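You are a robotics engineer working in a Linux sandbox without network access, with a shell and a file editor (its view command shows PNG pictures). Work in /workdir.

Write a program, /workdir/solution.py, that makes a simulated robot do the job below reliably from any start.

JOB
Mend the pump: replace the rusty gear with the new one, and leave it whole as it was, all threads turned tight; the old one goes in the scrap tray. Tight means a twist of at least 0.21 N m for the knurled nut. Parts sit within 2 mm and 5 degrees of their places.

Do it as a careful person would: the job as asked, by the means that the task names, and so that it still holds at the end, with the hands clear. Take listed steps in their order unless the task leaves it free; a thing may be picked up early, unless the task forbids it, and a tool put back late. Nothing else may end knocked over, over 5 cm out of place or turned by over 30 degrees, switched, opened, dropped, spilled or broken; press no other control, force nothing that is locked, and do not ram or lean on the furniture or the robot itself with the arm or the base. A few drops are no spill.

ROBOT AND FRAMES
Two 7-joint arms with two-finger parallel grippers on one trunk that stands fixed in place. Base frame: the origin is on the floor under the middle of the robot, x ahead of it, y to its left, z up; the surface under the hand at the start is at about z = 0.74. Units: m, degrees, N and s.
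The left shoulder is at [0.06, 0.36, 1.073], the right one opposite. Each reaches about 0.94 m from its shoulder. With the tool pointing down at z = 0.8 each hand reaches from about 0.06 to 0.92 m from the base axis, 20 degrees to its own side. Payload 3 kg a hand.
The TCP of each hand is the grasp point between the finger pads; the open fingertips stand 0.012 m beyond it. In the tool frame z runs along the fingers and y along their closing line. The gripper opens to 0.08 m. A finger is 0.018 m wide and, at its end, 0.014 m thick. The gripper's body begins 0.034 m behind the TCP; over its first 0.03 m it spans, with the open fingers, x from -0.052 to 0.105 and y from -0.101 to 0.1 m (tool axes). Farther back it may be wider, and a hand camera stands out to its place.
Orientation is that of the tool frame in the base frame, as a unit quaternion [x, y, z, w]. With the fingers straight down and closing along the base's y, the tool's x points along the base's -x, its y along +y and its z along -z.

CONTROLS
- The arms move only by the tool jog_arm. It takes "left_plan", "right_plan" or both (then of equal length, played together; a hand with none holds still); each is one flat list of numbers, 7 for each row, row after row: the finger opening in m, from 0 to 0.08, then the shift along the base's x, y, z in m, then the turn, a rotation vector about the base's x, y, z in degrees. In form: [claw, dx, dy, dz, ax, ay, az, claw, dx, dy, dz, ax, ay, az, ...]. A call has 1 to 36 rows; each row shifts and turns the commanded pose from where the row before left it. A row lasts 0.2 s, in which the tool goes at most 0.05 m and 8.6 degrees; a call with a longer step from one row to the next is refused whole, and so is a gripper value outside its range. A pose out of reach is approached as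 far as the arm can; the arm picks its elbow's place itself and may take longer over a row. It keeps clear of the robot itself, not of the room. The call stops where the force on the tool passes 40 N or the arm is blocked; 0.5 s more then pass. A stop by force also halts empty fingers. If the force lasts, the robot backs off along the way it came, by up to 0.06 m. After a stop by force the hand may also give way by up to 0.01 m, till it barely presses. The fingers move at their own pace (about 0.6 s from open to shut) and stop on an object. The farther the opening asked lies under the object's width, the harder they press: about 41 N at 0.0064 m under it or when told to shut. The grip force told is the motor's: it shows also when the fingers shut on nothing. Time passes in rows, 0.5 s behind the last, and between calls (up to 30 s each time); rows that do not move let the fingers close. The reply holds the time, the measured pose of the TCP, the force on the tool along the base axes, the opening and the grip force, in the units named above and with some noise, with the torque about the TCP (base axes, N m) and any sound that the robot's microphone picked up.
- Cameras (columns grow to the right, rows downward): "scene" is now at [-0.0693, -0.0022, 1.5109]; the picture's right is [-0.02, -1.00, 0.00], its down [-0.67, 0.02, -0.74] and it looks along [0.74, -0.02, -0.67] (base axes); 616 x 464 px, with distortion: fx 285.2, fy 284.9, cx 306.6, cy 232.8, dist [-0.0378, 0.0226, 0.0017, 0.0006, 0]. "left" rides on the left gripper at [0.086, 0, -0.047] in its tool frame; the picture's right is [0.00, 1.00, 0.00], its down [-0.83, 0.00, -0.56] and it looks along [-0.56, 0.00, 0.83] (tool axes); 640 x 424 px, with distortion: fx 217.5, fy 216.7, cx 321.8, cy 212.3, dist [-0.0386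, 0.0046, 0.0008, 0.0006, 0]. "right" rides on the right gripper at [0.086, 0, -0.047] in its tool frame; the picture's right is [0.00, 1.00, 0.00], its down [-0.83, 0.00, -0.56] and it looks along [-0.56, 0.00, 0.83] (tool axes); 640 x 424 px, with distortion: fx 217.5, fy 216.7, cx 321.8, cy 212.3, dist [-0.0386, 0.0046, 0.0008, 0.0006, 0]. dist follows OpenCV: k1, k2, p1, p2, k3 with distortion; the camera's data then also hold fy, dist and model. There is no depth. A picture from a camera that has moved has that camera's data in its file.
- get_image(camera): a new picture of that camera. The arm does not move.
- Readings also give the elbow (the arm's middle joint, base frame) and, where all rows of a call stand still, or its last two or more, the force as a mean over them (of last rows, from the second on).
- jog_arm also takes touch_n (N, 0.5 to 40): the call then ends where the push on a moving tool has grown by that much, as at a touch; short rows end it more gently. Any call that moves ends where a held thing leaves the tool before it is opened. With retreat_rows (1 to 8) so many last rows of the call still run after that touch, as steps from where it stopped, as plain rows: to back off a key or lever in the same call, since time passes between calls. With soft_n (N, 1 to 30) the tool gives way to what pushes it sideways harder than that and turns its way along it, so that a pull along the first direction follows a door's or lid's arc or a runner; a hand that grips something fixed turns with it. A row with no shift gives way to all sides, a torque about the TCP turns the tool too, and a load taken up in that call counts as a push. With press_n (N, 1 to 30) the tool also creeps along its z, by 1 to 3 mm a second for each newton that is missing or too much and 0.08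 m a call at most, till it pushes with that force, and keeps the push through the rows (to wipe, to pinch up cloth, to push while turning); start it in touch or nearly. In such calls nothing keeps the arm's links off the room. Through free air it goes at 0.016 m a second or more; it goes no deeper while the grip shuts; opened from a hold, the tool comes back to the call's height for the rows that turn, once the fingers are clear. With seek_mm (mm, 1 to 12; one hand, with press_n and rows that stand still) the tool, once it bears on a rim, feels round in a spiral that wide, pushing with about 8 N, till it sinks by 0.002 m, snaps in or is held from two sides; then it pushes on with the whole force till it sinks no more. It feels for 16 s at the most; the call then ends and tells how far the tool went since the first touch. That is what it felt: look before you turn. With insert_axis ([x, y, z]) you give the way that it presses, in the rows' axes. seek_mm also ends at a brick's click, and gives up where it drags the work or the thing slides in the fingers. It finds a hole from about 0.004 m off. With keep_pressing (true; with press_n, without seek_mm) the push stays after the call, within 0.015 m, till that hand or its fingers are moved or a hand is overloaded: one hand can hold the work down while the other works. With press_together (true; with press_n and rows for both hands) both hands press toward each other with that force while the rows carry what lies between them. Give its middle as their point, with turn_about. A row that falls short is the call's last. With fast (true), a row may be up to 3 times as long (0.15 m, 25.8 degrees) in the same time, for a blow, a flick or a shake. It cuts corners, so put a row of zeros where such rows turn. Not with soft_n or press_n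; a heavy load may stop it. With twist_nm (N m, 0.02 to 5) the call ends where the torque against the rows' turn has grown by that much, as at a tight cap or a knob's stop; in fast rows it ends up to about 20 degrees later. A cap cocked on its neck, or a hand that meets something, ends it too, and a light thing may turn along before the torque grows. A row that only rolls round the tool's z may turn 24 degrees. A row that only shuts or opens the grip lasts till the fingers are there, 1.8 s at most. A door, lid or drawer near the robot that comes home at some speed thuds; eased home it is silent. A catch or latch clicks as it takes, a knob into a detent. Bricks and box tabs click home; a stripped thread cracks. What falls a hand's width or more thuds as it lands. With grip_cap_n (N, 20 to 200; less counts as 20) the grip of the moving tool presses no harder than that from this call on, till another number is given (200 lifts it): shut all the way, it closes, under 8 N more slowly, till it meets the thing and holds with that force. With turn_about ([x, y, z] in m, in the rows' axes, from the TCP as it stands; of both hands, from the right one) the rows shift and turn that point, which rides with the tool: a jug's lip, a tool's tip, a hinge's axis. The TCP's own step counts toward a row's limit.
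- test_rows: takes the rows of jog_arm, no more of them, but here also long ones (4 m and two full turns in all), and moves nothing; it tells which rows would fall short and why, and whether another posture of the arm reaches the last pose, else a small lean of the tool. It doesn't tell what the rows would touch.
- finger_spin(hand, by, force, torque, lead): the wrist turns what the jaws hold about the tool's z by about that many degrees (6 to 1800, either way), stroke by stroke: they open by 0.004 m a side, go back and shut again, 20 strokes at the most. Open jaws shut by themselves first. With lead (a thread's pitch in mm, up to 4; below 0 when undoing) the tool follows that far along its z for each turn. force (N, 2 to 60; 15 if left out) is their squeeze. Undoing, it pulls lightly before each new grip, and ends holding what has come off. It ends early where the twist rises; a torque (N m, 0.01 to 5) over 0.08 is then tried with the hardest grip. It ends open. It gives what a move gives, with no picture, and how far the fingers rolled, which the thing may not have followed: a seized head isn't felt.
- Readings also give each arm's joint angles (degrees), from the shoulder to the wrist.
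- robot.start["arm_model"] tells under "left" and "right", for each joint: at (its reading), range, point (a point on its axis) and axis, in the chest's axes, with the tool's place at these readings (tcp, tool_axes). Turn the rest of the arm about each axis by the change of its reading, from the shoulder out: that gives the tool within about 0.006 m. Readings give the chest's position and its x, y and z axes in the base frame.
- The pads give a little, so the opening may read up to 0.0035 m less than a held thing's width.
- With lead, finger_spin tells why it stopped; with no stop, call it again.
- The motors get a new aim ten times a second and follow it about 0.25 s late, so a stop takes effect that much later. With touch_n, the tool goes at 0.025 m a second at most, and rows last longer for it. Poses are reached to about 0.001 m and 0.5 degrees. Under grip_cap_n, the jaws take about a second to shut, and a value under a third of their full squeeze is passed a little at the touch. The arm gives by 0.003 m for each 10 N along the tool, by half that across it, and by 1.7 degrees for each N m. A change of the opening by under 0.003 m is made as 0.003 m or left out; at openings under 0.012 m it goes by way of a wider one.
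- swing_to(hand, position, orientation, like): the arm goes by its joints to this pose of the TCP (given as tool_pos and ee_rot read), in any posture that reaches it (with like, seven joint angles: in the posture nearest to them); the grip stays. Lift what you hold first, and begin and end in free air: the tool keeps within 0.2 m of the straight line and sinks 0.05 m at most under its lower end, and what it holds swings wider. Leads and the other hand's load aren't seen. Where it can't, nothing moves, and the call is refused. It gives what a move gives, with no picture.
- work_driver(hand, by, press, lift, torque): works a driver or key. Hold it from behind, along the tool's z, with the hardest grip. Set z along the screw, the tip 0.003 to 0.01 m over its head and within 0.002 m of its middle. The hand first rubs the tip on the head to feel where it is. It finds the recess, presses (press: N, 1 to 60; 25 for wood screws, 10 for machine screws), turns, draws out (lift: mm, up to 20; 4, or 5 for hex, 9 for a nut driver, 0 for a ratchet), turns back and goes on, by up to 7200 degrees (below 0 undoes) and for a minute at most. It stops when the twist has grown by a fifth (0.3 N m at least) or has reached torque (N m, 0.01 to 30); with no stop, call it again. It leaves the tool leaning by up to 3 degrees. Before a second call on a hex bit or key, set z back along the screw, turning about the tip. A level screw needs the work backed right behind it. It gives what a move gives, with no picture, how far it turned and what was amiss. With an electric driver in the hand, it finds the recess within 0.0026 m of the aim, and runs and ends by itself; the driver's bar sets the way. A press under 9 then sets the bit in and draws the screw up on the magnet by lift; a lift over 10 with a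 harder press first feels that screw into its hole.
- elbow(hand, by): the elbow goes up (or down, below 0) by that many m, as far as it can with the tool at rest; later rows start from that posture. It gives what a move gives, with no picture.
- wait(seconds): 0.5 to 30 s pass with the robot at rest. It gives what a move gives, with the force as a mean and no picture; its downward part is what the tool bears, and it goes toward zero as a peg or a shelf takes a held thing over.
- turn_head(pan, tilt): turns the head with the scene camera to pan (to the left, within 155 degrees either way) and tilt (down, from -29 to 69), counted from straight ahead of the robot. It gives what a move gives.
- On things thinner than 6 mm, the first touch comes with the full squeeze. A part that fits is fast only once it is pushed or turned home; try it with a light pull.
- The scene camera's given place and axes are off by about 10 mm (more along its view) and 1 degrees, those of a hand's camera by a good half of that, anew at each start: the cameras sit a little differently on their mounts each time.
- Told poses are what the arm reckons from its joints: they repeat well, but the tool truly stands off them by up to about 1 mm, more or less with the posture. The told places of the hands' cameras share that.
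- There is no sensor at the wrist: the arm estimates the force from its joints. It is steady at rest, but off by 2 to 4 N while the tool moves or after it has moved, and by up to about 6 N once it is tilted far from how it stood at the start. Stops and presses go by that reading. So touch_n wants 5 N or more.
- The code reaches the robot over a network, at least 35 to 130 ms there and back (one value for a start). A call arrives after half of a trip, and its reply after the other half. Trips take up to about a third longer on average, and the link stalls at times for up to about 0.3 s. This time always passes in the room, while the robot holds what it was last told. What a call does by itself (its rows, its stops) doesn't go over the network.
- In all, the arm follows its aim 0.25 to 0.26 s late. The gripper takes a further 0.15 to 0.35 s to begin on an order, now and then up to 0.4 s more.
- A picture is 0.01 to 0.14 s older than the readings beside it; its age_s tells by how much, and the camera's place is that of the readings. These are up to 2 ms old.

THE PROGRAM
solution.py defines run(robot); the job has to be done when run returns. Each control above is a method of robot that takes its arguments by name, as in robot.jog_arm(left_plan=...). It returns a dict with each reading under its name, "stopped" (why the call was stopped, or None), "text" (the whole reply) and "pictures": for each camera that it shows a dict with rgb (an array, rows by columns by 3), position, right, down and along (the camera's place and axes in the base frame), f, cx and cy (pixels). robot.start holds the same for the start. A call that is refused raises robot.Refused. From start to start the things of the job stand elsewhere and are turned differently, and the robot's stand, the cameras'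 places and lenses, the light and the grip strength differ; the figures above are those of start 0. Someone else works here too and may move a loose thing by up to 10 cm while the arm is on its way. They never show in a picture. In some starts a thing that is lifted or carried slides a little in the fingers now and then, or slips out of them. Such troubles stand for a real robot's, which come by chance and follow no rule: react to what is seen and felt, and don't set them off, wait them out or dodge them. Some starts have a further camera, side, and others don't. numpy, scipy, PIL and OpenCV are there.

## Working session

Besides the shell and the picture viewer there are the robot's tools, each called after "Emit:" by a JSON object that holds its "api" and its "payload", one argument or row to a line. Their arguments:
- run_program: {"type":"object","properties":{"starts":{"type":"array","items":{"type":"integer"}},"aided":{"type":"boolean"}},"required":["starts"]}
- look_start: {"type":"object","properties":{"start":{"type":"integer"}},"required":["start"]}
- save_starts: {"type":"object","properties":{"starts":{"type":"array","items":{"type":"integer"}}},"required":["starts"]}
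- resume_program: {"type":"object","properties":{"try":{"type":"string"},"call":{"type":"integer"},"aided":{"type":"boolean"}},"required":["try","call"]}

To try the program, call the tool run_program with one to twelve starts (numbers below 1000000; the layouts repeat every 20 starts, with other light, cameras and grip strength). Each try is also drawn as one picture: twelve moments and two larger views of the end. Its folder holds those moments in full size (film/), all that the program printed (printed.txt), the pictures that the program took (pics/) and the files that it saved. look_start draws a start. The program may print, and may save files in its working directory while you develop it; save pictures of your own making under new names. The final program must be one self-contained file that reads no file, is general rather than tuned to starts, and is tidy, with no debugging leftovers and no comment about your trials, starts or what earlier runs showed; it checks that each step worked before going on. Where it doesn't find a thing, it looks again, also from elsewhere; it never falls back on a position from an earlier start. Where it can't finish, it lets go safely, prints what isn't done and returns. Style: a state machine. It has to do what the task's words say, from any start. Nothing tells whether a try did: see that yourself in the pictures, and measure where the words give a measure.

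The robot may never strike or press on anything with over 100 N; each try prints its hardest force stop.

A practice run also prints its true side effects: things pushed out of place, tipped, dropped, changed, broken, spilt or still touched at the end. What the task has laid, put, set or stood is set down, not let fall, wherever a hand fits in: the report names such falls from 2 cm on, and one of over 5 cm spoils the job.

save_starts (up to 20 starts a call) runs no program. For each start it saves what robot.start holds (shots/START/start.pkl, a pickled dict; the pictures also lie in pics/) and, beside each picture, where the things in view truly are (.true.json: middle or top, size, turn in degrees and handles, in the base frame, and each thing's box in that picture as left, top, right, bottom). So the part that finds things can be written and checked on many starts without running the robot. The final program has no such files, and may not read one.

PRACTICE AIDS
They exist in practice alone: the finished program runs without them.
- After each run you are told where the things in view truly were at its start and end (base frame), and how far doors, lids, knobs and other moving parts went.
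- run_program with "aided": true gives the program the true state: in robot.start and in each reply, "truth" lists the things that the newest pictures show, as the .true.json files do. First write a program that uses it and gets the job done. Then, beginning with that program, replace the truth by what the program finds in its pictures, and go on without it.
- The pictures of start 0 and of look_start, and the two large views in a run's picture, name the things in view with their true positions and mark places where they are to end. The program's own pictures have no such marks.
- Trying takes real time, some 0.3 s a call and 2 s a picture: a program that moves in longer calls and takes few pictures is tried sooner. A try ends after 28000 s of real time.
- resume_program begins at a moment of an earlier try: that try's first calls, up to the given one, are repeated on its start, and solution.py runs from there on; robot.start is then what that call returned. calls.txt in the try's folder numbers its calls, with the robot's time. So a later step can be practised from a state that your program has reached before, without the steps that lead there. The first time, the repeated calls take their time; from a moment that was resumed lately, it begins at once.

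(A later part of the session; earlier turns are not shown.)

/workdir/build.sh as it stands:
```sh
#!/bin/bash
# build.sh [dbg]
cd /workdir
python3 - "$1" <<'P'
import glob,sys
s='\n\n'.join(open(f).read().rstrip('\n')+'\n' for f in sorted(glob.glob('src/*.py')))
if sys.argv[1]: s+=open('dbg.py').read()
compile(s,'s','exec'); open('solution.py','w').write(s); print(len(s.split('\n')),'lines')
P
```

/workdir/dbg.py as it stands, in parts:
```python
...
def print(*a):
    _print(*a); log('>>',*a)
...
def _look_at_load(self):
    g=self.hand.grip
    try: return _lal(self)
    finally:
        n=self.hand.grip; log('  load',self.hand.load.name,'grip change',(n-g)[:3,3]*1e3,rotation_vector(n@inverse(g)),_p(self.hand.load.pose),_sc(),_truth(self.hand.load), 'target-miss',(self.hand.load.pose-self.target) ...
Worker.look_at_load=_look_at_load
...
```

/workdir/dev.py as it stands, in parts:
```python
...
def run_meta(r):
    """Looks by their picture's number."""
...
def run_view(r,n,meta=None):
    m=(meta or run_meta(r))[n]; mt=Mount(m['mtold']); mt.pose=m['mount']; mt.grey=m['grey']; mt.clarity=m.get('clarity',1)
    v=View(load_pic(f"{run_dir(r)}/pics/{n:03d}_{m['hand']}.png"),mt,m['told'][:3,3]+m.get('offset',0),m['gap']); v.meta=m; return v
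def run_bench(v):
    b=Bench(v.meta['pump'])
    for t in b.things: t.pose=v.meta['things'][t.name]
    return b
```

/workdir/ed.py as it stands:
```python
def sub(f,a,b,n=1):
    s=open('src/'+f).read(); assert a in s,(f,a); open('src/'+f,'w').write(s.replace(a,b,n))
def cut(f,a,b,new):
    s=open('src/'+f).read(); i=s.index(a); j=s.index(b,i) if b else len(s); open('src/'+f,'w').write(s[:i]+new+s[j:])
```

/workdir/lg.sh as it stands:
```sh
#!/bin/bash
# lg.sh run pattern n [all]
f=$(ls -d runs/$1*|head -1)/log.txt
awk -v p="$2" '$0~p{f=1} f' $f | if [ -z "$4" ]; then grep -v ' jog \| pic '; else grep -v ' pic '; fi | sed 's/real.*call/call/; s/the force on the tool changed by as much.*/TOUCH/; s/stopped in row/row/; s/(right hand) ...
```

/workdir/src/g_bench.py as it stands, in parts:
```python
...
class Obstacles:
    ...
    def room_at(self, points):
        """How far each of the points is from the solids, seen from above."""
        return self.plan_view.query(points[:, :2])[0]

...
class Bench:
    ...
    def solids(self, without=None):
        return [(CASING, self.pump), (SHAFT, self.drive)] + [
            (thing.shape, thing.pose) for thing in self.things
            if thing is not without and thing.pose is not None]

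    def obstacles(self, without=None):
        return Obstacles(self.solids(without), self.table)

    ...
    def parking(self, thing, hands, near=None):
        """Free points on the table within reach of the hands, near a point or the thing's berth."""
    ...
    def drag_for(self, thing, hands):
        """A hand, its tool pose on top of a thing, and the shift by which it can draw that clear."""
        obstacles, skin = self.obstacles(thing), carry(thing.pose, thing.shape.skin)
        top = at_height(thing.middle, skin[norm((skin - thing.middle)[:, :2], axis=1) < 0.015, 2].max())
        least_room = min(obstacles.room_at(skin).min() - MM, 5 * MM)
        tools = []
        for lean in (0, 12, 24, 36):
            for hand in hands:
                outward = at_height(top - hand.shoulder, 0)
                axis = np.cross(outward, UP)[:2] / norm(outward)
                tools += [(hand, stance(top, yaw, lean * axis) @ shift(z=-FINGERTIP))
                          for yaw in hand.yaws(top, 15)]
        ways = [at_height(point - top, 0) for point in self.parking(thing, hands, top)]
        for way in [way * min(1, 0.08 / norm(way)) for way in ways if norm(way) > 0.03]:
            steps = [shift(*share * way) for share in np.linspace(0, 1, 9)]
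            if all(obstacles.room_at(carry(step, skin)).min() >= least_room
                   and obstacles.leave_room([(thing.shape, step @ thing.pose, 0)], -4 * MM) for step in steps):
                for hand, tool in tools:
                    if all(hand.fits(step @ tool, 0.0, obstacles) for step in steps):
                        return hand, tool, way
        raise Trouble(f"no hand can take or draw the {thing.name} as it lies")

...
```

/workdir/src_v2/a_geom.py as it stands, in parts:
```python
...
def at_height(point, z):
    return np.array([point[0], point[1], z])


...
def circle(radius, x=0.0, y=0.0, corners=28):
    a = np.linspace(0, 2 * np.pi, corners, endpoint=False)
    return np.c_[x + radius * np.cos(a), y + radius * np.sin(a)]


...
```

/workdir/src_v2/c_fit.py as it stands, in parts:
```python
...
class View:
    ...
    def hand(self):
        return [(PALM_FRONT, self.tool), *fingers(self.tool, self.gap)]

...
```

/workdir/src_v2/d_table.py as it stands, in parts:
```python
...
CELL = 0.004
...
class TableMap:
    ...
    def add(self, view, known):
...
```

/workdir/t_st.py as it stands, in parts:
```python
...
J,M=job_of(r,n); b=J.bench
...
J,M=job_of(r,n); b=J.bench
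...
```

```bash
cd /workdir && cat > /tmp/e2.py <<'EOF'
from ed import *
sub('g_bench.py','''        ways = [at_height(point - top, 0) for point in self.parking(thing, hands, top)]
        for way in [way * min(1, 0.08 / norm(way)) for way in ways if norm(way) > 0.03]:
''','''        ways = np.c_[np.concatenate([circle(length) for length in (0.035, 0.06, 0.09)]), np.zeros(84)]
        ways = ways[self.table.room_at(top + ways) > 0.01]
        span = np.min([norm((top + ways - hand.shoulder)[:, :2], axis=1) for hand in hands], axis=0)
        ease = np.minimum(obstacles.room_at(top + ways), 0.12) - 1.5 * np.maximum(abs(span - 0.55), 0.15)
        for way in ways[np.argsort(-ease)]:
''')
EOF
python3 /tmp/e2.py; sed -i "s/if 'STUCK' in c: why.*//" t_st.py; timeout 550 python3 t_st.py 2>&1 | cut -c1-250
```

```text
0 ['l:TABLE90(0s)', 'r:TABLE0(0s)', 'r:SEAT0(0s)']
45 ['l:TABLE43(0s)', 'r:TABLE0(0s)', 'r:SEAT0(0s)']
90 ['drag[-39.   81.1   0. ]', 'l:TABLE43(0s)', 'r:TABLE0(0s)', 'r:SEAT0(0s)']
135 ['l:TABLE0(0s)', 'r:SEAT0(1s)']
180 ['l:TABLE43(0s)', 'r:TABLE0(1s)', 'r:SEAT0(0s)']
225 ['l:TABLE43(0s)', 'r:TABLE0(0s)', 'r:SEAT0(0s)']
270 ['drag[-39.   81.1   0. ]', 'l:TABLE43(0s)', 'r:TABLE0(1s)', 'r:SEAT0(0s)']
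315 ['drag[-39.   81.1   0. ]', 'l:TABLE90(0s)', 'r:TABLE43(0s)', 'r:TABLE0(1s)', 'r:SEAT0(0s)']
[('rusty gear', array([ 52.6, 269.9,  31.6])), ('new gear', array([ -59.9, -202. ,   27.4])), ('wear plate', array([-148.4,  128. ,    4.1])), ('cover', array([-159. ,  -76. ,   10.3])), ('far nut', array([-185. , -232.1,   15.8])), ('shaft-side nut'
0 ['drag[  7.8 -34.1   0. ]', 'drag[87.7 20.   0. ]', 'r:TABLE73(0s)', 'r:TABLE73(0s)', 'l:TABLE0(0s)', 'r:SEAT0(1s)']
180 ['drag[  7.8 -34.1   0. ]', 'drag[87.7 20.   0. ]', 'r:TABLE73(0s)', 'r:TABLE0(0s)', 'r:SEAT0(1s)']
240 ['drag[  7.8 -34.1   0. ]', 'r:TABLE73(0s)', 'r:TABLE0(0s)', 'r:SEAT0(1s)']
300 ['drag[  7.8 -34.1   0. ]', 'r:TABLE73(0s)', 'r:TABLE73(0s)', 'l:TABLE0(0s)', 'r:SEAT0(1s)']
60 ['r:TABLE90(0s)', 'l:TABLE43(0s)', 'r:TABLE0(0s)', 'r:SEAT0(1s)']
120 ['drag[ 0. 90.  0.]', 'r:TABLE90(0s)', 'r:TABLE43(1s)', 'r:TABLE0(1s)', 'r:SEAT0(1s)']
240 ['r:TABLE90(0s)', 'r:TABLE43(1s)', 'r:TABLE0(1s)', 'r:SEAT0(1s)']
```

```bash
cd /workdir && ./build.sh dbg
```

```text
2255 lines
```

Emit:
{"api": "run_program", "payload": {
  "starts": [13,19,21,23,24,25,27,28,30,31],
  "aided": true
}}

```text
start 13: the program ran to its end; ended at 1624 s after 710 calls; force stops 0; side effects: gp idler is still touched; picture: runs/028_start13/film.png
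truly, at the start (base frame, m): drive gear middle [0.68, 0.019, 0.798], turned -90.0 degrees; new gear middle [0.798, 0.093, 0.767], turned -139.0 degrees; wear plate middle [0.68, 0.0, 0.798], turned -90.0 degrees; pump cover middle [0.68, 0.0, 0.813], turned -90.0 degrees; knurled nut middle [0.68, 0.058, 0.832], turned -90.0 degrees; knurled nut middle [0.68, -0.058, 0.832], turned -90.0 degrees; scrap top [0.73, 0.3, 0.744], turned -90.0 degrees; gear block middle [0.74, -0.24, 0.752], turned -90.0 degrees; scrap tray middle [0.73, 0.3, 0.755], turned -90.0 degrees
truly, at the end (base frame, m): drive gear middle [0.68, 0.019, 0.799], turned -91.0 degrees; new gear middle [0.089, -0.004, 0.767], turned -154.0 degrees; wear plate middle [0.533, 0.092, 0.744], turned -90.0 degrees; pump cover middle [0.533, -0.088, 0.751], turned -90.0 degrees; knurled nut middle [0.533, -0.304, 0.756], turned 58.0 degrees; knurled nut middle [0.531, -0.232, 0.756], turned -5.0 degrees
The right hand takes the shaft-side nut to the table.
The right hand takes the far nut to the table.
The right hand takes the cover to the table.
The right hand takes the wear plate to the table.
The left hand takes the rusty gear to the tray.
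The left hand takes the new gear to its seat.
The new gear has not got to its seat; trying again.
The new gear has not got to its seat; trying again.
The new gear has not got to its seat; trying again.
The new gear has not got to its seat; trying again.
The new gear has not got to its seat; trying again.
The new gear has not got to its seat; trying again.
The new gear has not got to its seat; trying again.
The new gear has not got to its seat; trying again.
The new gear has not got to its seat; trying again.
Trouble in LOWER: the new gear does not get to its seat
The left hand takes the new gear to the table.
Trouble in CARRY: the left hand does not get where it is sent
Trouble in DRAG: no hand can take or draw the new gear as it lies
Trouble in DRAG: no hand can take or draw the new gear as it lies
Trouble in DRAG: no hand can take or draw the new gear as it lies
Not done: not in place, or not tight: new gear, wear plate, cover, far nut, shaft-side nut

start 19: the program ran to its end; ended at 1267 s after 564 calls; force stops 0; side effects: none; picture: runs/028_start19/film.png
truly, at the start (base frame, m): drive gear middle [0.73, -0.131, 0.798], turned -90.0 degrees; new gear middle [0.801, -0.514, 0.767], turned -20.0 degrees; wear plate middle [0.73, -0.15, 0.798], turned -90.0 degrees; pump cover middle [0.73, -0.15, 0.813], turned -90.0 degrees; knurled nut middle [0.73, -0.092, 0.832], turned -90.0 degrees; knurled nut middle [0.73, -0.208, 0.832], turned -90.0 degrees; scrap top [0.78, 0.15, 0.744], turned -90.0 degrees; scrap tray middle [0.78, 0.15, 0.755], turned -90.0 degrees; gear block middle [0.79, -0.39, 0.752], turned -90.0 degrees
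truly, at the end (base frame, m): drive gear middle [0.73, -0.131, 0.799], turned -89.0 degrees; wear plate middle [0.73, -0.15, 0.798], turned -90.0 degrees; pump cover middle [0.73, -0.15, 0.813], turned -90.0 degrees; knurled nut middle [0.73, -0.092, 0.832], turned 74.0 degrees; knurled nut middle [0.73, -0.208, 0.832], turned 83.0 degrees; rusty gear middle [0.782, 0.118, 0.771], turned 179.0 degrees; scrap top [0.78, 0.15, 0.744], turned -90.0 degrees
The right hand takes the shaft-side nut to the table.
The right hand takes the far nut to the table.
The right hand takes the cover to the table.
The right hand takes the wear plate to the table.
The right hand takes the rusty gear to the tray.
The right hand takes the new gear to its seat.
The right hand takes the wear plate to its seat.
The right hand takes the cover to its seat.
The right hand takes the far nut to its seat.
The right hand takes the shaft-side nut to its seat.
Done: the new gear is in, the pump is whole and tight, the rusty gear is in the tray.

start 21: the program ran to its end; ended at 1702 s after 707 calls; force stops 0; side effects: none; picture: runs/028_start21/film.png
truly, at the start (base frame, m): drive gear middle [0.63, -0.081, 0.798], turned -90.0 degrees; new gear middle [0.666, -0.258, 0.762], turned 86.0 degrees; wear plate middle [0.63, -0.1, 0.798], turned -90.0 degrees; pump cover middle [0.63, -0.1, 0.813], turned -90.0 degrees; knurled nut middle [0.63, -0.042, 0.832], turned -90.0 degrees; knurled nut middle [0.63, -0.158, 0.832], turned -90.0 degrees; scrap top [0.68, 0.2, 0.744], turned -90.0 degrees; scrap tray middle [0.68, 0.2, 0.755], turned -90.0 degrees; gear block middle [0.739, -0.279, 0.752], turned -98.0 degrees
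truly, at the end (base frame, m): drive gear middle [0.63, -0.081, 0.799], turned -89.0 degrees; new gear middle [0.63, -0.119, 0.787], turned 75.0 degrees; wear plate middle [0.63, -0.1, 0.798], turned -90.0 degrees; pump cover middle [0.63, -0.1, 0.813], turned -90.0 degrees; knurled nut middle [0.63, -0.042, 0.832], turned 169.0 degrees; knurled nut middle [0.63, -0.158, 0.832], turned 147.0 degrees; rusty gear middle [0.679, 0.166, 0.771], turned 165.0 degrees; scrap top [0.68, 0.2, 0.744], turned -90.0 degrees
The right hand takes the shaft-side nut to the table.
The right hand takes the far nut to the table.
The right hand takes the cover to the table.
The right hand takes the wear plate to the table.
The right hand takes the rusty gear to the tray.
The right hand takes the new gear to the table.
The right hand takes the new gear to the table.
The right hand takes the new gear to its seat.
The new gear has not got to its seat; trying again.
The right hand takes the wear plate to its seat.
The right hand takes the cover to its seat.
Trouble in CARRY: the right hand stopped in row 7 (right hand): the held thing left the tool; the commanded pose is now the measured one
The right hand takes the cover to its seat.
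The right hand takes the far nut to its seat.
Trouble in CARRY: the right hand stopped in row 8 (right hand): the held thing left the tool; the commanded pose is now the measured one
The right hand takes the far nut to the table.
The right hand takes the far nut to the table.
The right hand takes the far nut to the table.
The right hand takes the far nut to its seat.
The right hand takes the shaft-side nut to its seat.
Done: the new gear is in, the pump is whole and tight, the rusty gear is in the tray.

start 23: the program ran to its end; ended at 1257 s after 548 calls; force stops 0; side effects: none; picture: runs/028_start23/film.png
truly, at the start (base frame, m): drive gear middle [0.63, -0.081, 0.798], turned -90.0 degrees; new gear middle [0.58, -0.298, 0.767], turned -177.0 degrees; wear plate middle [0.63, -0.1, 0.798], turned -90.0 degrees; pump cover middle [0.63, -0.1, 0.813], turned -90.0 degrees; knurled nut middle [0.63, -0.042, 0.832], turned -90.0 degrees; knurled nut middle [0.63, -0.158, 0.832], turned -90.0 degrees; scrap top [0.68, 0.2, 0.744], turned -90.0 degrees; gear block middle [0.69, -0.34, 0.752], turned -90.0 degrees; scrap tray middle [0.68, 0.2, 0.755], turned -90.0 degrees
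truly, at the end (base frame, m): drive gear middle [0.63, -0.081, 0.799], turned -88.0 degrees; new gear middle [0.63, -0.119, 0.787], turned 130.0 degrees; wear plate middle [0.63, -0.1, 0.798], turned -90.0 degrees; pump cover middle [0.63, -0.1, 0.813], turned -90.0 degrees; knurled nut middle [0.63, -0.042, 0.832], turned 33.0 degrees; knurled nut middle [0.63, -0.158, 0.832], turned 31.0 degrees; rusty gear middle [0.68, 0.172, 0.771], turned 164.0 degrees; scrap top [0.68, 0.2, 0.744], turned -90.0 degrees
The right hand takes the shaft-side nut to the table.
The right hand takes the far nut to the table.
The right hand takes the cover to the table.
The right hand takes the wear plate to the table.
The right hand takes the rusty gear to the tray.
The right hand takes the new gear to its seat.
The right hand takes the wear plate to its seat.
The right hand takes the cover to its seat.
The right hand takes the far nut to its seat.
The right hand takes the shaft-side nut to its seat.
Done: the new gear is in, the pump is whole and tight, the rusty gear is in the tray.

start 24: the program ran to its end; ended at 1250 s after 561 calls; force stops 0; side effects: none; picture: runs/028_start24/film.png
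truly, at the start (base frame, m): drive gear middle [0.68, -0.131, 0.798], turned -90.0 degrees; new gear middle [0.688, -0.491, 0.767], turned 124.0 degrees; wear plate middle [0.68, -0.15, 0.798], turned -90.0 degrees; pump cover middle [0.68, -0.15, 0.813], turned -90.0 degrees; knurled nut middle [0.68, -0.092, 0.832], turned -90.0 degrees; knurled nut middle [0.68, -0.208, 0.832], turned -90.0 degrees; scrap top [0.73, 0.15, 0.744], turned -90.0 degrees; scrap tray middle [0.73, 0.15, 0.755], turned -90.0 degrees; gear block middle [0.74, -0.39, 0.752], turned -90.0 degrees
truly, at the end (base frame, m): drive gear middle [0.68, -0.131, 0.799], turned -88.0 degrees; new gear middle [0.68, -0.169, 0.787], turned 131.0 degrees; wear plate middle [0.68, -0.15, 0.798], turned -90.0 degrees; pump cover middle [0.68, -0.15, 0.813], turned -90.0 degrees; knurled nut middle [0.68, -0.092, 0.832], turned 96.0 degrees; knurled nut middle [0.68, -0.208, 0.832], turned -141.0 degrees; rusty gear middle [0.713, 0.121, 0.771], turned -105.0 degrees; scrap top [0.73, 0.15, 0.744], turned -90.0 degrees
The right hand takes the shaft-side nut to the table.
The right hand takes the far nut to the table.
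The right hand takes the cover to the table.
The right hand takes the wear plate to the table.
The right hand takes the rusty gear to the tray.
The right hand takes the new gear to its seat.
The right hand takes the wear plate to its seat.
The right hand takes the cover to its seat.
The right hand takes the far nut to its seat.
The right hand takes the shaft-side nut to its seat.
Done: the new gear is in, the pump is whole and tight, the rusty gear is in the tray.

start 25: the program ran to its end; ended at 1428 s after 620 calls; force stops 0; side effects: none; picture: runs/028_start25/film.png
truly, at the start (base frame, m): drive gear middle [0.63, -0.081, 0.798], turned -90.0 degrees; new gear middle [0.608, -0.31, 0.767], turned -154.0 degrees; wear plate middle [0.63, -0.1, 0.798], turned -90.0 degrees; pump cover middle [0.63, -0.1, 0.813], turned -90.0 degrees; knurled nut middle [0.63, -0.042, 0.832], turned -90.0 degrees; knurled nut middle [0.63, -0.158, 0.832], turned -90.0 degrees; scrap top [0.68, 0.2, 0.744], turned -90.0 degrees; scrap tray middle [0.68, 0.2, 0.755], turned -90.0 degrees; gear block middle [0.69, -0.34, 0.752], turned -90.0 degrees; gear pump leaflet middle [0.887, -0.163, 0.873], turned -95.0 degrees
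truly, at the end (base frame, m): drive gear middle [0.63, -0.081, 0.799], turned -89.0 degrees; wear plate middle [0.63, -0.1, 0.798], turned -90.0 degrees; pump cover middle [0.63, -0.1, 0.813], turned -90.0 degrees; knurled nut middle [0.63, -0.042, 0.832], turned 69.0 degrees; knurled nut middle [0.63, -0.158, 0.832], turned 57.0 degrees; rusty gear middle [0.679, 0.171, 0.771], turned 74.0 degrees; scrap top [0.68, 0.2, 0.744], turned -90.0 degrees
The right hand takes the shaft-side nut to the table.
The right hand takes the far nut to the table.
The right hand takes the cover to the table.
The right hand takes the wear plate to the table.
The right hand takes the rusty gear to the tray.
The right hand takes the new gear to its seat.
The new gear has not got to its seat; trying again.
The new gear has not got to its seat; trying again.
The new gear has not got to its seat; trying again.
The new gear has not got to its seat; trying again.
The new gear has not got to its seat; trying again.
The new gear has not got to its seat; trying again.
The new gear has not got to its seat; trying again.
The right hand takes the wear plate to its seat.
The wear plate has not got to its seat; trying again.
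The wear plate has not got to its seat; trying again.
The right hand takes the cover to its seat.
The right hand takes the far nut to its seat.
The right hand takes the shaft-side nut to its seat.
Done: the new gear is in, the pump is whole and tight, the rusty gear is in the tray.

start 27: the program ran to its end; ended at 1197 s after 525 calls; force stops 0; side effects: none; picture: runs/028_start27/film.png
truly, at the start (base frame, m): drive gear middle [0.73, -0.081, 0.798], turned -90.0 degrees; new gear middle [0.839, -0.21, 0.767], turned -94.0 degrees; wear plate middle [0.73, -0.1, 0.798], turned -90.0 degrees; pump cover middle [0.73, -0.1, 0.813], turned -90.0 degrees; knurled nut middle [0.73, -0.042, 0.832], turned -90.0 degrees; knurled nut middle [0.73, -0.158, 0.832], turned -90.0 degrees; scrap top [0.78, 0.2, 0.744], turned -90.0 degrees; gear block middle [0.79, -0.34, 0.752], turned -90.0 degrees; scrap tray middle [0.78, 0.2, 0.755], turned -90.0 degrees
truly, at the end (base frame, m): drive gear middle [0.73, -0.081, 0.799], turned -90.0 degrees; new gear middle [0.73, -0.119, 0.787], turned 105.0 degrees; wear plate middle [0.73, -0.1, 0.798], turned -90.0 degrees; pump cover middle [0.73, -0.1, 0.813], turned -90.0 degrees; knurled nut middle [0.73, -0.042, 0.832], turned 79.0 degrees; knurled nut middle [0.73, -0.158, 0.832], turned -8.0 degrees; rusty gear middle [0.78, 0.2, 0.771], turned -41.0 degrees; scrap top [0.78, 0.2, 0.744], turned -90.0 degrees
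The right hand takes the shaft-side nut to the table.
The right hand takes the far nut to the table.
The right hand takes the cover to the table.
The right hand takes the wear plate to the table.
The left hand takes the rusty gear to the tray.
The right hand takes the new gear to its seat.
The right hand takes the wear plate to its seat.
The right hand takes the cover to its seat.
The right hand takes the far nut to its seat.
The right hand takes the shaft-side nut to its seat.
Done: the new gear is in, the pump is whole and tight, the rusty gear is in the tray.

start 28: the program ran to its end; ended at 1276 s after 579 calls; force stops 0; side effects: none; picture: runs/028_start28/film.png
truly, at the start (base frame, m): drive gear middle [0.63, -0.181, 0.798], turned -90.0 degrees; new gear middle [0.76, -0.24, 0.767], turned 31.0 degrees; wear plate middle [0.63, -0.2, 0.798], turned -90.0 degrees; pump cover middle [0.63, -0.2, 0.813], turned -90.0 degrees; knurled nut middle [0.63, -0.142, 0.832], turned -90.0 degrees; knurled nut middle [0.63, -0.258, 0.832], turned -90.0 degrees; scrap top [0.68, 0.1, 0.744], turned -90.0 degrees; scrap tray middle [0.68, 0.1, 0.755], turned -90.0 degrees; gear block middle [0.69, -0.44, 0.752], turned -90.0 degrees; gear pump leaflet middle [0.949, -0.124, 0.873], turned -76.0 degrees
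truly, at the end (base frame, m): drive gear middle [0.63, -0.181, 0.799], turned -90.0 degrees; new gear middle [0.63, -0.219, 0.787], turned 49.0 degrees; wear plate middle [0.63, -0.2, 0.798], turned -90.0 degrees; pump cover middle [0.63, -0.2, 0.813], turned -90.0 degrees; knurled nut middle [0.63, -0.142, 0.832], turned -179.0 degrees; knurled nut middle [0.63, -0.258, 0.832], turned 90.0 degrees; rusty gear middle [0.682, 0.099, 0.771], turned -102.0 degrees; scrap top [0.68, 0.1, 0.744], turned -90.0 degrees; gear block middle [0.69, -0.44, 0.752], turned -90.0 degrees
The right hand takes the shaft-side nut to the table.
The right hand takes the far nut to the table.
The right hand takes the cover to the table.
The right hand takes the wear plate to the table.
The right hand takes the rusty gear to the tray.
The right hand takes the new gear to its seat.
The new gear has not got to its seat; trying again.
The right hand takes the wear plate to its seat.
The right hand takes the cover to its seat.
The cover has not got to its seat; trying again.
The right hand takes the far nut to its seat.
The right hand takes the shaft-side nut to its seat.
Trouble in CARRY: the right hand stopped in row 8 (right hand): the held thing left the tool; the commanded pose is now the measured one
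The right hand takes the shaft-side nut to the table.
The right hand takes the shaft-side nut to its seat.
Done: the new gear is in, the pump is whole and tight, the rusty gear is in the tray.

start 30: the program ran to its end; ended at 1378 s after 654 calls; force stops 0; side effects: none; picture: runs/028_start30/film.png
truly, at the start (base frame, m): drive gear middle [0.68, -0.181, 0.798], turned -90.0 degrees; new gear middle [0.824, -0.543, 0.767], turned 68.0 degrees; wear plate middle [0.68, -0.2, 0.798], turned -90.0 degrees; pump cover middle [0.68, -0.2, 0.813], turned -90.0 degrees; knurled nut middle [0.68, -0.142, 0.832], turned -90.0 degrees; knurled nut middle [0.68, -0.258, 0.832], turned -90.0 degrees; scrap top [0.73, 0.1, 0.744], turned -90.0 degrees; scrap tray middle [0.73, 0.1, 0.755], turned -90.0 degrees; gear block middle [0.74, -0.44, 0.752], turned -90.0 degrees
truly, at the end (base frame, m): drive gear middle [0.68, -0.181, 0.799], turned -91.0 degrees; wear plate middle [0.68, -0.2, 0.798], turned -90.0 degrees; pump cover middle [0.68, -0.2, 0.813], turned -90.0 degrees; knurled nut middle [0.68, -0.142, 0.832], turned 83.0 degrees; knurled nut middle [0.68, -0.258, 0.832], turned 67.0 degrees; rusty gear middle [0.711, 0.071, 0.771], turned -75.0 degrees; scrap top [0.73, 0.1, 0.744], turned -90.0 degrees
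The right hand takes the shaft-side nut to the table.
The right hand takes the far nut to the table.
The right hand takes the cover to the table.
The right hand takes the wear plate to the table.
The right hand takes the rusty gear to the tray.
The right hand takes the new gear to its seat.
The new gear has not got to its seat; trying again.
The right hand takes the wear plate to its seat.
The wear plate has not got to its seat; trying again.
The right hand takes the cover to its seat.
The cover has not got to its seat; trying again.
The cover has not got to its seat; trying again.
The right hand takes the far nut to its seat.
Trouble in SCREW: the right hand stopped in row 6 (right hand): the held thing left the tool; the commanded pose is now the measured one
The right hand takes the far nut to its seat.
The right hand takes the shaft-side nut to its seat.
Done: the new gear is in, the pump is whole and tight, the rusty gear is in the tray.

start 31: the program ran to its end; ended at 1253 s after 530 calls; force stops 0; side effects: none; picture: runs/028_start31/film.png
truly, at the start (base frame, m): drive gear middle [0.63, -0.081, 0.798], turned -90.0 degrees; new gear middle [0.777, -0.342, 0.767], turned -131.0 degrees; wear plate middle [0.63, -0.1, 0.798], turned -90.0 degrees; pump cover middle [0.63, -0.1, 0.813], turned -90.0 degrees; knurled nut middle [0.63, -0.042, 0.832], turned -90.0 degrees; knurled nut middle [0.63, -0.158, 0.832], turned -90.0 degrees; scrap top [0.68, 0.2, 0.744], turned -90.0 degrees; scrap tray middle [0.68, 0.2, 0.755], turned -90.0 degrees; gear block middle [0.69, -0.34, 0.752], turned -90.0 degrees
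truly, at the end (base frame, m): drive gear middle [0.63, -0.081, 0.799], turned -89.0 degrees; new gear middle [0.63, -0.12, 0.787], turned -146.0 degrees; wear plate middle [0.63, -0.1, 0.798], turned -90.0 degrees; pump cover middle [0.63, -0.1, 0.813], turned -90.0 degrees; knurled nut middle [0.63, -0.042, 0.832], turned 128.0 degrees; knurled nut middle [0.63, -0.158, 0.832], turned -168.0 degrees; rusty gear middle [0.681, 0.167, 0.771], turned 164.0 degrees; scrap top [0.68, 0.2, 0.744], turned -90.0 degrees
The right hand takes the shaft-side nut to the table.
The right hand takes the far nut to the table.
The right hand takes the cover to the table.
The right hand takes the wear plate to the table.
The right hand takes the rusty gear to the tray.
The right hand takes the new gear to its seat.
The right hand takes the wear plate to its seat.
The right hand takes the cover to its seat.
The right hand takes the far nut to its seat.
The right hand takes the shaft-side nut to its seat.
Done: the new gear is in, the pump is whole and tight, the rusty gear is in the tray.
```

```bash
cd /workdir && ./lg.sh 028_start13 'PLAN new gear' 200 | grep -v '== \|>> The new\|anchor' | cut -c1-190 | sed 's/grip change//; s/new gear//' | head -50
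```

```text
 654.6 can_pass left True (798.9,93.3,788.2) yaw -15.0 lean [ 0. -0.] (680.3,-19.0,807.2) yaw -48.5 lean [-0. -0.]
 654.6 >> The left hand takes the  to its seat.
 658.3 confirm  True (799.0,93.4,739.4) tilt 0.0 yaw 26.9 0.69@0 | truth-est [-1.2 -0.6 0.2] tilt 0 yaw -139.0
 671.1 load   [-0.1 0. -1.8] [ 0. -2.9 -0.4] (680.6,-17.9,844.7) tilt 2.7 yaw -6.5 0.58@3 0.55@1 0.52@1 | truth-est [ 0. -1.2 -1.1] tilt 0 yaw -173.0 target-miss [ 0.2 1. 
 671.1 teeth -90.41115553677196
 682.2 load   [ 0. -0. 0.] [ 0. 0. -0.] (680.4,-18.1,780.2) tilt 0.0 yaw -6.5 0.50@2 0.50@0 0.49@0 | truth-est [ 0.4 -1. -0.6] tilt 3 yaw -173.0 target-miss [ 0. 0.8 21.8]
 690.4 load   [0. 0. 0.] [-0. -0. 0.] (680.8,-19.6,841.9) tilt 0.0 yaw -6.5 0.55@2 0.55@0 0.53@2 | truth-est [ 0. -1.4 -1.3] tilt 3 yaw -172.0 target-miss [ 0.4 -0.7 83.5]
 690.4 teeth -90.29379138372117
 704.4 load   [-0. 0. 0.] [0. 0. 0.] (680.5,-18.7,780.5) tilt 0.0 yaw -6.5 0.48@0 0.46@1 0.45@1 | truth-est [ 0.3 -1.4 -0.9] tilt 3 yaw -172.0 target-miss [ 0.1 0.3 22. ]
 712.5 load   [-0. 0. 0.] [ 0. 0. -0.] (680.5,-19.2,842.5) tilt 0.1 yaw -7.0 0.58@1 0.58@0 0.57@2 | truth-est [ 0.3 -1.9 -0.9] tilt 3 yaw -173.0 target-miss [ 0.1 -0.2 84.
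 712.5 teeth -90.41422740896827
 730.5 load   [0. 0. 0.] [ 0. 0. -0.] (679.8,-18.6,772.7) tilt 0.1 yaw -7.0 0.47@2 0.47@2 0.47@2 | truth-est [-0. -1.5 -1.1] tilt 3 yaw -173.0 target-miss [-0.5 0.4 14.3]
 739.0 load   [0. 0. 0.] [-0. -0. -0.] (680.9,-19.3,842.0) tilt 0.4 yaw -6.5 0.59@2 0.58@0 0.57@1 | truth-est [-0.2 -1.5 -1.4] tilt 3 yaw -172.0 target-miss [ 0.6 -0.4 83.
 739.0 teeth -90.65750569426115
 749.9 load   [0. 0. 0.] [-0. 0. -0.] (681.1,-18.8,781.2) tilt 0.4 yaw -6.5 0.54@2 0.54@2 0.52@0 | truth-est [-0.3 -1.1 -0.6] tilt 3 yaw -172.0 target-miss [ 0.7 0.2 22.7]
 756.8 load   [-0. 0. 0.] [-0. 0. -0.] (680.4,-19.0,841.6) tilt 0.0 yaw -1.1 0.60@2 0.59@0 0.58@2 | truth-est [ 0.4 -1.1 -1. ] tilt 3 yaw -167.0 target-miss [ 0.1 0. 83.2]
 756.8 teeth -90.55234299627253
 767.6 load   [-0. -0. 0.] [-0. 0. 0.] (680.5,-18.9,780.7) tilt 0.0 yaw -1.2 0.55@2 0.54@2 0.52@0 | truth-est [ 0.3 -1.1 -1.1] tilt 3 yaw -167.0 target-miss [ 0.1 0. 22.3]
 774.6 load   [0. 0. 0.] [ 0. 0. -0.] (680.2,-19.2,841.9) tilt 0.1 yaw -11.5 0.62@0 0.59@2 0.59@2 | truth-est [-0.4 -1.8 -1.3] tilt 3 yaw -177.0 target-miss [-0.2 -0.2 83.
 774.6 teeth -90.52514975634898
 786.0 load   [-0. 0. 0.] [-0. -0. 0.] (679.7,-18.8,779.2) tilt 0.1 yaw -11.5 0.52@2 0.49@2 0.49@1 | truth-est [ 0. -1.2 -0.6] tilt 3 yaw -177.0 target-miss [-0.6 0.1 20.8
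 793.0 load   [0.4 0.1 0.4] [0. 0.7 0. ] (681.7,-19.1,841.3) tilt 0.6 yaw -6.5 0.60@1 0.55@2 0.54@2 | truth-est [-0.1 -1.8 -0.7] tilt 3 yaw -172.0 target-miss [ 1.3 -0.1 8
 793.0 teeth -90.65669593447453
 806.5 load   [ 0. -0. 0.] [-0. -0. 0.] (681.4,-18.2,780.6) tilt 0.1 yaw -6.5 0.49@0 0.48@0 0.47@0 | truth-est [ 0.4 -0.9 -1. ] tilt 2 yaw -172.0 target-miss [ 1.1 0.7 22.
 814.8 load   [0. 0. 0.] [-0. -0. 0.] (679.8,-20.4,842.0) tilt 0.1 yaw -6.6 0.57@0 0.55@1 0.53@2 | truth-est [-0. -1.7 -0.4] tilt 2 yaw -172.0 target-miss [-0.5 -1.4 83.6]
 814.8 teeth -90.73741986511783
 829.1 load   [ 0. -0. 0.] [-0. -0. 0.] (680.0,-19.7,780.5) tilt 0.1 yaw -6.1 0.54@1 0.53@1 0.49@0 | truth-est [-0.2 -1.4 -0.9] tilt 2 yaw -172.0 target-miss [-0.3 -0.7 22
 835.5 load   [-0. 0. 0.] [-0. 0. 0.] (679.7,-18.0,842.1) tilt 0.1 yaw -6.5 0.60@1 0.53@0 0.52@2 | truth-est [ 0.1 -1.2 -0.6] tilt 2 yaw -172.0 target-miss [-0.6 1. 83.7]
 835.5 teeth -90.73725779727194
 853.2 load   [-0. 0. 0.] [ 0. -0. -0.] (679.9,-18.6,772.2) tilt 0.5 yaw -6.6 0.50@1 0.50@1 0.50@1 | truth-est [ 0. -1.6 -0.6] tilt 2 yaw -172.0 target-miss [-0.4 0.3 13.8
 859.6 load   [-0. 0. 0.] [ 0. 0. -0.] (680.9,-19.9,841.7) tilt 0.1 yaw -6.0 0.61@0 0.56@0 0.55@2 | truth-est [-0.1 -1.1 -1.1] tilt 2 yaw -172.0 target-miss [ 0.6 -0.9 83.
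 859.6 teeth -91.22356672257507
 873.0 load   [0. 0. 0.] [ 0. -0. -0.] (681.8,-20.6,781.1) tilt 0.5 yaw -5.5 0.52@2 0.50@1 0.50@1 | truth-est [-0.2 -1.5 -0.5] tilt 3 yaw -171.0 target-miss [ 1.4 -1.6 22.
 873.0 >> Trouble in LOWER: the  does not get to its seat
 887.8 load   [0. 0. 0.] [0. 0. 0.] (99.8,-4.1,771.3) tilt 0.3 yaw 11.9 0.69@1 0.68@1 0.67@2 | truth-est [ 1. -0.9 -0.7] tilt 2 yaw -154.0 target-miss [-0.3 -0.5 31.9]
 895.7 load   [-0. 0. 0.] [ 0. -0. 0.] (100.3,-4.1,740.5) tilt 0.2 yaw 11.9 0.59@1 0.56@0 0.53@1 | truth-est [ 0.6 -0.9 0.1] tilt 2 yaw -154.0 target-miss [ 0.1 -0.5 1.1]
 906.3 identify  0.86 near [100.4 -4.1 767.9] (100.1,-4.4,739.5) tilt 0.8 yaw 12.1 0.86@1 0.2s | truth-est [-0.2 -1. 0.1] tilt 0 yaw -154.0 
 914.3 right hand would fall short: row 2, 3, 4, 5, 6 (row 2: the arm would meet the robot's body; short by 0.291 m and 0.0 degrees; another posture of the arm reaches the last pose)
 914.3 can_pass right False (100.0,-4.1,788.2) yaw 0.0 lean [ 0. -0.] (680.3,-19.0,807.2) yaw 37.4 lean [-0. -0.]
 914.3 right hand would fall short: row 2, 3, 4, 5 (row 2: the arm would meet the robot's body; short by 0.293 m and 6.0 degrees; another posture of the arm reaches the last pose)
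 914.3 can_pass right False (100.0,-4.1,788.2) yaw 15.0 lean [ 0. -0.] (680.3,-19.0,807.2) yaw 52.4 lean [-0. -0.]
 914.3 right hand would fall short: row 2, 3, 4, 5, 6 (row 2: the arm would meet the robot's body; short by 0.288 m and 6.0 degrees; another posture of the arm reaches the last pose)
 914.3 can_pass right False (100.0,-4.1,788.2) yaw -15.0 lean [ 0. -0.] (680.3,-19.0,807.2) yaw -32.9 lean [-0. -0.]
 914.3 right hand would fall short: row 2, 3, 4, 5, 6 (row 2: the arm would meet the robot's body; short by 0.291 m and 13.0 degrees; another posture of the arm reaches the last pose)
 914.3 can_pass right False (100.0,-4.1,788.2) yaw 30.0 lean [ 0. -0.] (680.3,-19.0,807.2) yaw 39.7 lean [-0. -0.]
 914.3 right hand would fall short: row 2, 3, 4, 5, 6 (row 2: the arm would meet the robot's body; short by 0.291 m and 19.0 degrees; another posture of the arm reaches the last pose)
 914.3 can_pass right False (100.0,-4.1,788.2) yaw 45.0 lean [ 0. -0.] (680.3,-19.0,807.2) yaw 54.7 lean [-0. -0.]
 914.3 right hand would fall short: row 2, 3, 4, 5, 6 (row 2: the arm would meet the robot's body; short by 0.287 m and 38.0 degrees; another posture of the arm reaches the last pose)
 914.3 can_pass right False (100.0,-4.1,788.2) yaw 90.0 lean [ 0. -0.] (680.3,-19.0,807.2) yaw 99.7 lean [-0. -0.]
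 914.3 right hand would fall short: row 2, 3, 4, 5, 6, 7 (row 2: the arm would meet the robot's body; short by 0.111 m and 22.0 degrees; another posture of the arm reaches the last pose)
```

```bash
cd /workdir && ./lg.sh 028_start13 'Trouble in LOWER' 60 a | cut -c1-190 | head -50
```

```text
 873.0 >> Trouble in LOWER: the new gear does not get to its seat
 873.0 == RECOVER new gear SEAT call 363
 873.0 == LIFT new gear TABLE call 363
 877.6 jog l 11 (683.1,-21.7,889.5) yaw -47.4 lean [1.6 2. ] gap 13.6 F [-1.9 0.2 -1.1] err [-0.5 0.6 -0.3] q 29 46 3 76 -3 61 -14 
 877.6 == CARRY new gear TABLE call 364
 887.8 jog l 42 (101.7,-5.5,818.4) yaw -29.9 lean [1.4 2. ] gap 13.6 F [-0.6 0. 0.2] err [-0.3 -0.7 -0.2] q 54 6 27 160 -4 16 55 
 887.8 load new gear grip change [0. 0. 0.] [0. 0. 0.] (99.8,-4.1,771.3) tilt 0.3 yaw 11.9 0.69@1 0.68@1 0.67@2 | truth-est [ 1. -0.9 -0.7] tilt 2 yaw -154.0 target-miss [-0.3 -0.5 31.9]
 887.8 == LOWER new gear TABLE call 367
 891.0 jog l 5 (101.8,-5.5,818.4) yaw -29.9 lean [1.4 2. ] gap 13.6 F [-0.6 0.1 0.1] err [-0.2 -0.7 -0.2] q 54 6 27 160 -4 16 55 
 895.7 jog l 21 {'touch_n': 6} (102.1,-5.5,787.6) yaw -29.9 lean [1.4 2. ] gap 13.6 F [-0.6 -0.3 1. ] err [0. 0. 0.] q 59 13 20 159 -14 11 63 STOP row 21 (left hand): TOUCH
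 895.7 load new gear grip change [-0. 0. 0.] [ 0. -0. 0.] (100.3,-4.1,740.5) tilt 0.2 yaw 11.9 0.59@1 0.56@0 0.53@1 | truth-est [ 0.6 -0.9 0.1] tilt 2 yaw -154.0 target-miss [ 0.1 -0.5 1.1]
 895.7 == RELEASE new gear TABLE call 370
 898.3 jog l 1 (102.2,-5.6,787.7) yaw -29.9 lean [1.4 2. ] gap 29.6 F [-0.6 -0.2 2.3] err [ 0.1 -0.1 0.1] q 59 13 20 159 -14 11 63 
 900.1 jog l 6 (102.4,-5.6,818.1) yaw -29.8 lean [1.4 2. ] gap 29.6 F [-0.4 -0.4 1.5] err [ 0.3 -0.1 -0.4] q 54 6 28 160 -4 16 55 
 900.1 == LOCATE new gear TABLE call 372
 902.1 jog l 7 (101.0,-3.8,848.2) yaw -26.2 lean [ 0.2 -0.1] gap 79.5 F [-0.5 0.2 1. ] err [0.6 0.3 0.3] q 54 -2 31 162 2 20 56 
 906.3 jog l 17 (100.9,-4.3,847.5) yaw -102.8 lean [ 0.1 -0.1] gap 79.5 F [0.2 0.2 0.7] err [ 0.5 -0.2 -0.4] q 56 -2 29 162 2 19 -20 
 906.3 identify new gear 0.86 near [100.4 -4.1 767.9] (100.1,-4.4,739.5) tilt 0.8 yaw 12.1 0.86@1 0.2s | truth-est [-0.2 -1. 0.1] tilt 0 yaw -154.0 
 906.3 == CHOOSE new gear TABLE call 376
 906.3 == PLAN new gear SEAT call 376
 914.3 jog l 31 (389.6,561.2,1059.6) yaw 0.1 lean [ 0. -0.2] gap 79.5 F [-0.8 -0.7 1.2] err [-0.3 1. -0.4] q 0 -32 -29 148 -17 62 -17 
 914.3 right hand would fall short: row 2, 3, 4, 5, 6 (row 2: the arm would meet the robot's body; short by 0.291 m and 0.0 degrees; another posture of the arm reaches the last pose)
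 914.3 can_pass right False (100.0,-4.1,788.2) yaw 0.0 lean [ 0. -0.] (680.3,-19.0,807.2) yaw 37.4 lean [-0. -0.]
 914.3 right hand would fall short: row 2, 3, 4, 5 (row 2: the arm would meet the robot's body; short by 0.293 m and 6.0 degrees; another posture of the arm reaches the last pose)
 914.3 can_pass right False (100.0,-4.1,788.2) yaw 15.0 lean [ 0. -0.] (680.3,-19.0,807.2) yaw 52.4 lean [-0. -0.]
 914.3 right hand would fall short: row 2, 3, 4, 5, 6 (row 2: the arm would meet the robot's body; short by 0.288 m and 6.0 degrees; another posture of the arm reaches the last pose)
 914.3 can_pass right False (100.0,-4.1,788.2) yaw -15.0 lean [ 0. -0.] (680.3,-19.0,807.2) yaw -32.9 lean [-0. -0.]
 914.3 right hand would fall short: row 2, 3, 4, 5, 6 (row 2: the arm would meet the robot's body; short by 0.291 m and 13.0 degrees; another posture of the arm reaches the last pose)
 914.3 can_pass right False (100.0,-4.1,788.2) yaw 30.0 lean [ 0. -0.] (680.3,-19.0,807.2) yaw 39.7 lean [-0. -0.]
 914.3 right hand would fall short: row 2, 3, 4, 5, 6 (row 2: the arm would meet the robot's body; short by 0.291 m and 19.0 degrees; another posture of the arm reaches the last pose)
 914.3 can_pass right False (100.0,-4.1,788.2) yaw 45.0 lean [ 0. -0.] (680.3,-19.0,807.2) yaw 54.7 lean [-0. -0.]
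 914.3 right hand would fall short: row 2, 3, 4, 5, 6 (row 2: the arm would meet the robot's body; short by 0.287 m and 38.0 degrees; another posture of the arm reaches the last pose)
 914.3 can_pass right False (100.0,-4.1,788.2) yaw 90.0 lean [ 0. -0.] (680.3,-19.0,807.2) yaw 99.7 lean [-0. -0.]
 914.3 right hand would fall short: row 2, 3, 4, 5, 6, 7 (row 2: the arm would meet the robot's body; short by 0.111 m and 22.0 degrees; another posture of the arm reaches the last pose)
 914.3 can_pass right False (100.0,-4.1,788.2) yaw 135.0 lean [ 0. -0.] (680.3,-19.0,807.2) yaw 144.7 lean [-0. -0.]
 914.3 right hand would fall short: row 2, 3, 4, 5, 6, 7 (row 2: the arm would meet the robot's body; short by 0.111 m and 25.0 degrees; another posture of the arm reaches the last pose)
 914.3 can_pass right False (100.0,-4.1,788.2) yaw 150.0 lean [ 0. -0.] (680.3,-19.0,807.2) yaw 132.1 lean [-0. -0.]
 914.3 right hand would fall short: row 2, 3, 4, 5, 6, 7 (row 2: the arm would meet the robot's body; short by 0.112 m and 28.0 degrees; another posture of the arm reaches the last pose)
 914.3 can_pass right False (100.0,-4.1,788.2) yaw 165.0 lean [ 0. -0.] (680.3,-19.0,807.2) yaw 147.1 lean [-0. -0.]
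 914.3 right hand would fall short: row 2, 3, 4, 5, 6, 7 (row 2: the arm would meet the robot's body; short by 0.111 m and 30.0 degrees; another posture of the arm reaches the last pose)
 914.3 can_pass right False (100.0,-4.1,788.2) yaw 180.0 lean [ 0. -0.] (680.3,-19.0,807.2) yaw 217.4 lean [-0. -0.]
 914.3 right hand would fall short: row 2, 3, 4, 5, 6, 7 (row 2: the arm would meet the robot's body; short by 0.111 m and 31.0 degrees; another posture of the arm reaches the last pose)
 914.3 can_pass right False (100.0,-4.1,788.2) yaw 195.0 lean [ 0. -0.] (680.3,-19.0,807.2) yaw 121.7 lean [-0. -0.]
 914.3 right hand would fall short: row 3, 4, 5, 6, 7, 8 (row 3: the arm would meet the robot's body; short by 0.226 m and 69.0 degrees; another posture of the arm reaches the last pose)
 914.3 can_pass right False (100.0,-4.1,788.2) yaw 210.0 lean [ 0. -0.] (680.3,-19.0,807.2) yaw 219.7 lean [-0. -0.]
 914.3 right hand would fall short: row 3, 4, 5, 6, 7, 8 (row 3: the arm would meet the robot's body; short by 0.226 m and 75.0 degrees; another posture of the arm reaches the last pose)
 914.3 can_pass right False (100.0,-4.1,788.2) yaw 225.0 lean [ 0. -0.] (680.3,-19.0,807.2) yaw 124.0 lean [-0. -0.]
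 914.3 right hand would fall short: row 3, 4, 5, 6, 7, 8 (row 3: the arm would meet the robot's body; short by 0.226 m and 90.0 degrees; another posture of the arm reaches the last pose)
 914.3 can_pass right False (100.0,-4.1,788.2) yaw 270.0 lean [ 0. -0.] (680.3,-19.0,807.2) yaw 224.4 lean [-0. -0.]
 914.3 right hand would fall short: row 2, 3, 4, 5, 6 (row 2: joint 4 at its end (1 is at the shoulder); short by 0.305 m and 4.0 degrees; another posture of the arm reaches the last pose)
```

```bash
cd /workdir && cat /tmp/hd.py | head -30; ./lg.sh 028_start13 'LOWER new gear' 14 a | cut -c1-200; grep -n "" runs/028_start13/calls.txt | sed -n '286,300p' | cut -c1-150
cat > t_map2.py <<'EOF'
from t_plan import *
r=sys.argv[1]; M=run_meta(r); n=max(M); b=run_bench(run_view(r,n,M))
for k in sorted(M):
    if M[k]['pump'] is not None and (k<int(sys.argv[2])): b.table.add(run_view(r,k,M),run_bench(run_view(r,k,M)).solids())
t=b.table; im=np.dstack([t.bare*200,(t.room>0)*200,t.behind_known*120]).astype(np.uint8)
for x in np.arange(0,1.3,.1):
    i=int((x-t.cells[0,0,0])/CELL)
    if 0<=i<len(im): im[i,::4]=255
im=im[::-1,::-1]; cv2.imwrite('v/map.png',cv2.resize(im,None,fx=2,fy=2,interpolation=cv2.INTER_NEAREST)); print(t.cells[0,0],sorted(M)[:16])
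EOF
python3 t_map2.py 028_start13 16
```

```text
import numpy as np
def run(robot):
    h='right'; robot.get_image(camera=h)
    def nut(r):
        n=[t for t in r.get('truth',[]) if t['name']=='knurled nut' and 'centre' in t]
        return min(n,key=lambda t:np.linalg.norm(np.array(t['centre'])-r[h+'_tool_pos'])) if n else {}
    def show(tag,r,k=0):
        T=[robot.wait(seconds=0.5)[h+'_wrist_torque'][2] for _ in range(k)]
        print(tag,'q7',r[h+'_joint angles'][6],'pos',np.round(np.array(r[h+'_tool_pos'])*1e3,1),'Tz',r[h+'_wrist_torque'][2],f'mean {np.mean(T):.2f} sd {np.std(T):.2f}' if k else '','grip',r[h+'_gripper_force'],'gap',r[h+'_finger_gap'],'nut',nut(r).get('yaw'),(r.get('stopped') or '')[:17])
    def jog(*rows,**k): return robot.jog_arm(right_plan=[float(x) for r in rows for x in r],**k)
    def row(c,a=0,x=0,y=0,z=0): return [c,x/1e3,y/1e3,z/1e3,0,0,a]
 671.1 == LOWER new gear SEAT call 283
 674.6 jog l 6 (681.8,-20.3,888.6) yaw -48.4 lean [2.1 1.9] gap 13.9 F [-1.4 -0.5 -1.1] err [-0.1 0.4 -0.1] q 33 46 -2 77 0 61 -17 
 682.2 jog l 46 {'touch_n': 6} (681.8,-19.8,826.9) yaw -48.4 lean [2.1 1.9] gap 13.6 F [-0.5 -0.2 -0.9] err [0. 0. 0.] q 32 51 -1 77 0 55 -17 STOP row 35 (left hand): TOUCH
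 682.2 anchor [ 0.1 -0. -0. ]
 682.2 load new gear grip change [ 0. -0. 0.] [ 0. 0. -0.] (680.4,-18.1,780.2) tilt 0.0 yaw -6.5 0.50@2 0.50@0 0.49@0 | truth-est [ 0.4 -1. -0.6] tilt 3 yaw -173.0 target-miss [ 0. 0.8 21.8]
 682.2 >> The new gear has not got to its seat; trying again.
 688.8 jog l 11 (681.9,-20.2,888.4) yaw -48.4 lean [2.1 1.9] gap 13.6 F [ 0.2 -0.5 -0.2] err [ 0. -0.4 -0.4] q 32 45 -1 77 0 60 -17 
 688.8 == CARRY new gear SEAT call 287
 690.4 jog l 5 (682.3,-21.3,888.5) yaw -48.4 lean [2.1 1.9] gap 13.6 F [-0.1 -0.1 -0.6] err [ 0.4 -0.6 -0.3] q 32 46 -1 77 0 61 -17 
 690.4 anchor [-0. -0. 0.1]
 690.4 load new gear grip change [0. 0. 0.] [-0. -0. 0.] (680.8,-19.6,841.9) tilt 0.0 yaw -6.5 0.55@2 0.55@0 0.53@2 | truth-est [ 0. -1.4 -1.3] tilt 3 yaw -172.0 target-miss [ 0.4 -0.7 83.5]
 690.4 teeth -90.29379138372117
 690.4 == LOWER new gear SEAT call 289
 693.8 jog l 5 (682.3,-21.4,888.6) yaw -48.4 lean [2.1 1.9] gap 13.6 F [-0.2 0.1 -0.6] err [ 0.4 -0.6 -0.2] q 32 46 -1 77 0 61 -17 
286:286 682.3 s get_image
287:287 688.8 s jog_arm
288:288 690.4 s jog_arm
289:289 690.5 s get_image
290:290 693.8 s jog_arm
291:291 694.6 s jog_arm
292:292 695.4 s jog_arm
293:293 696.1 s jog_arm
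294:294 696.9 s jog_arm
295:295 704.4 s jog_arm
296:296 704.5 s get_image
297:297 710.9 s jog_arm
298:298 712.5 s jog_arm
299:299 712.5 s get_image
300:300 715.9 s jog_arm
[-0.  -0.7  0.7] [3, 4, 8, 11, 14, 16, 22, 24, 27, 29, 35, 38, 46, 48, 54, 118]
```

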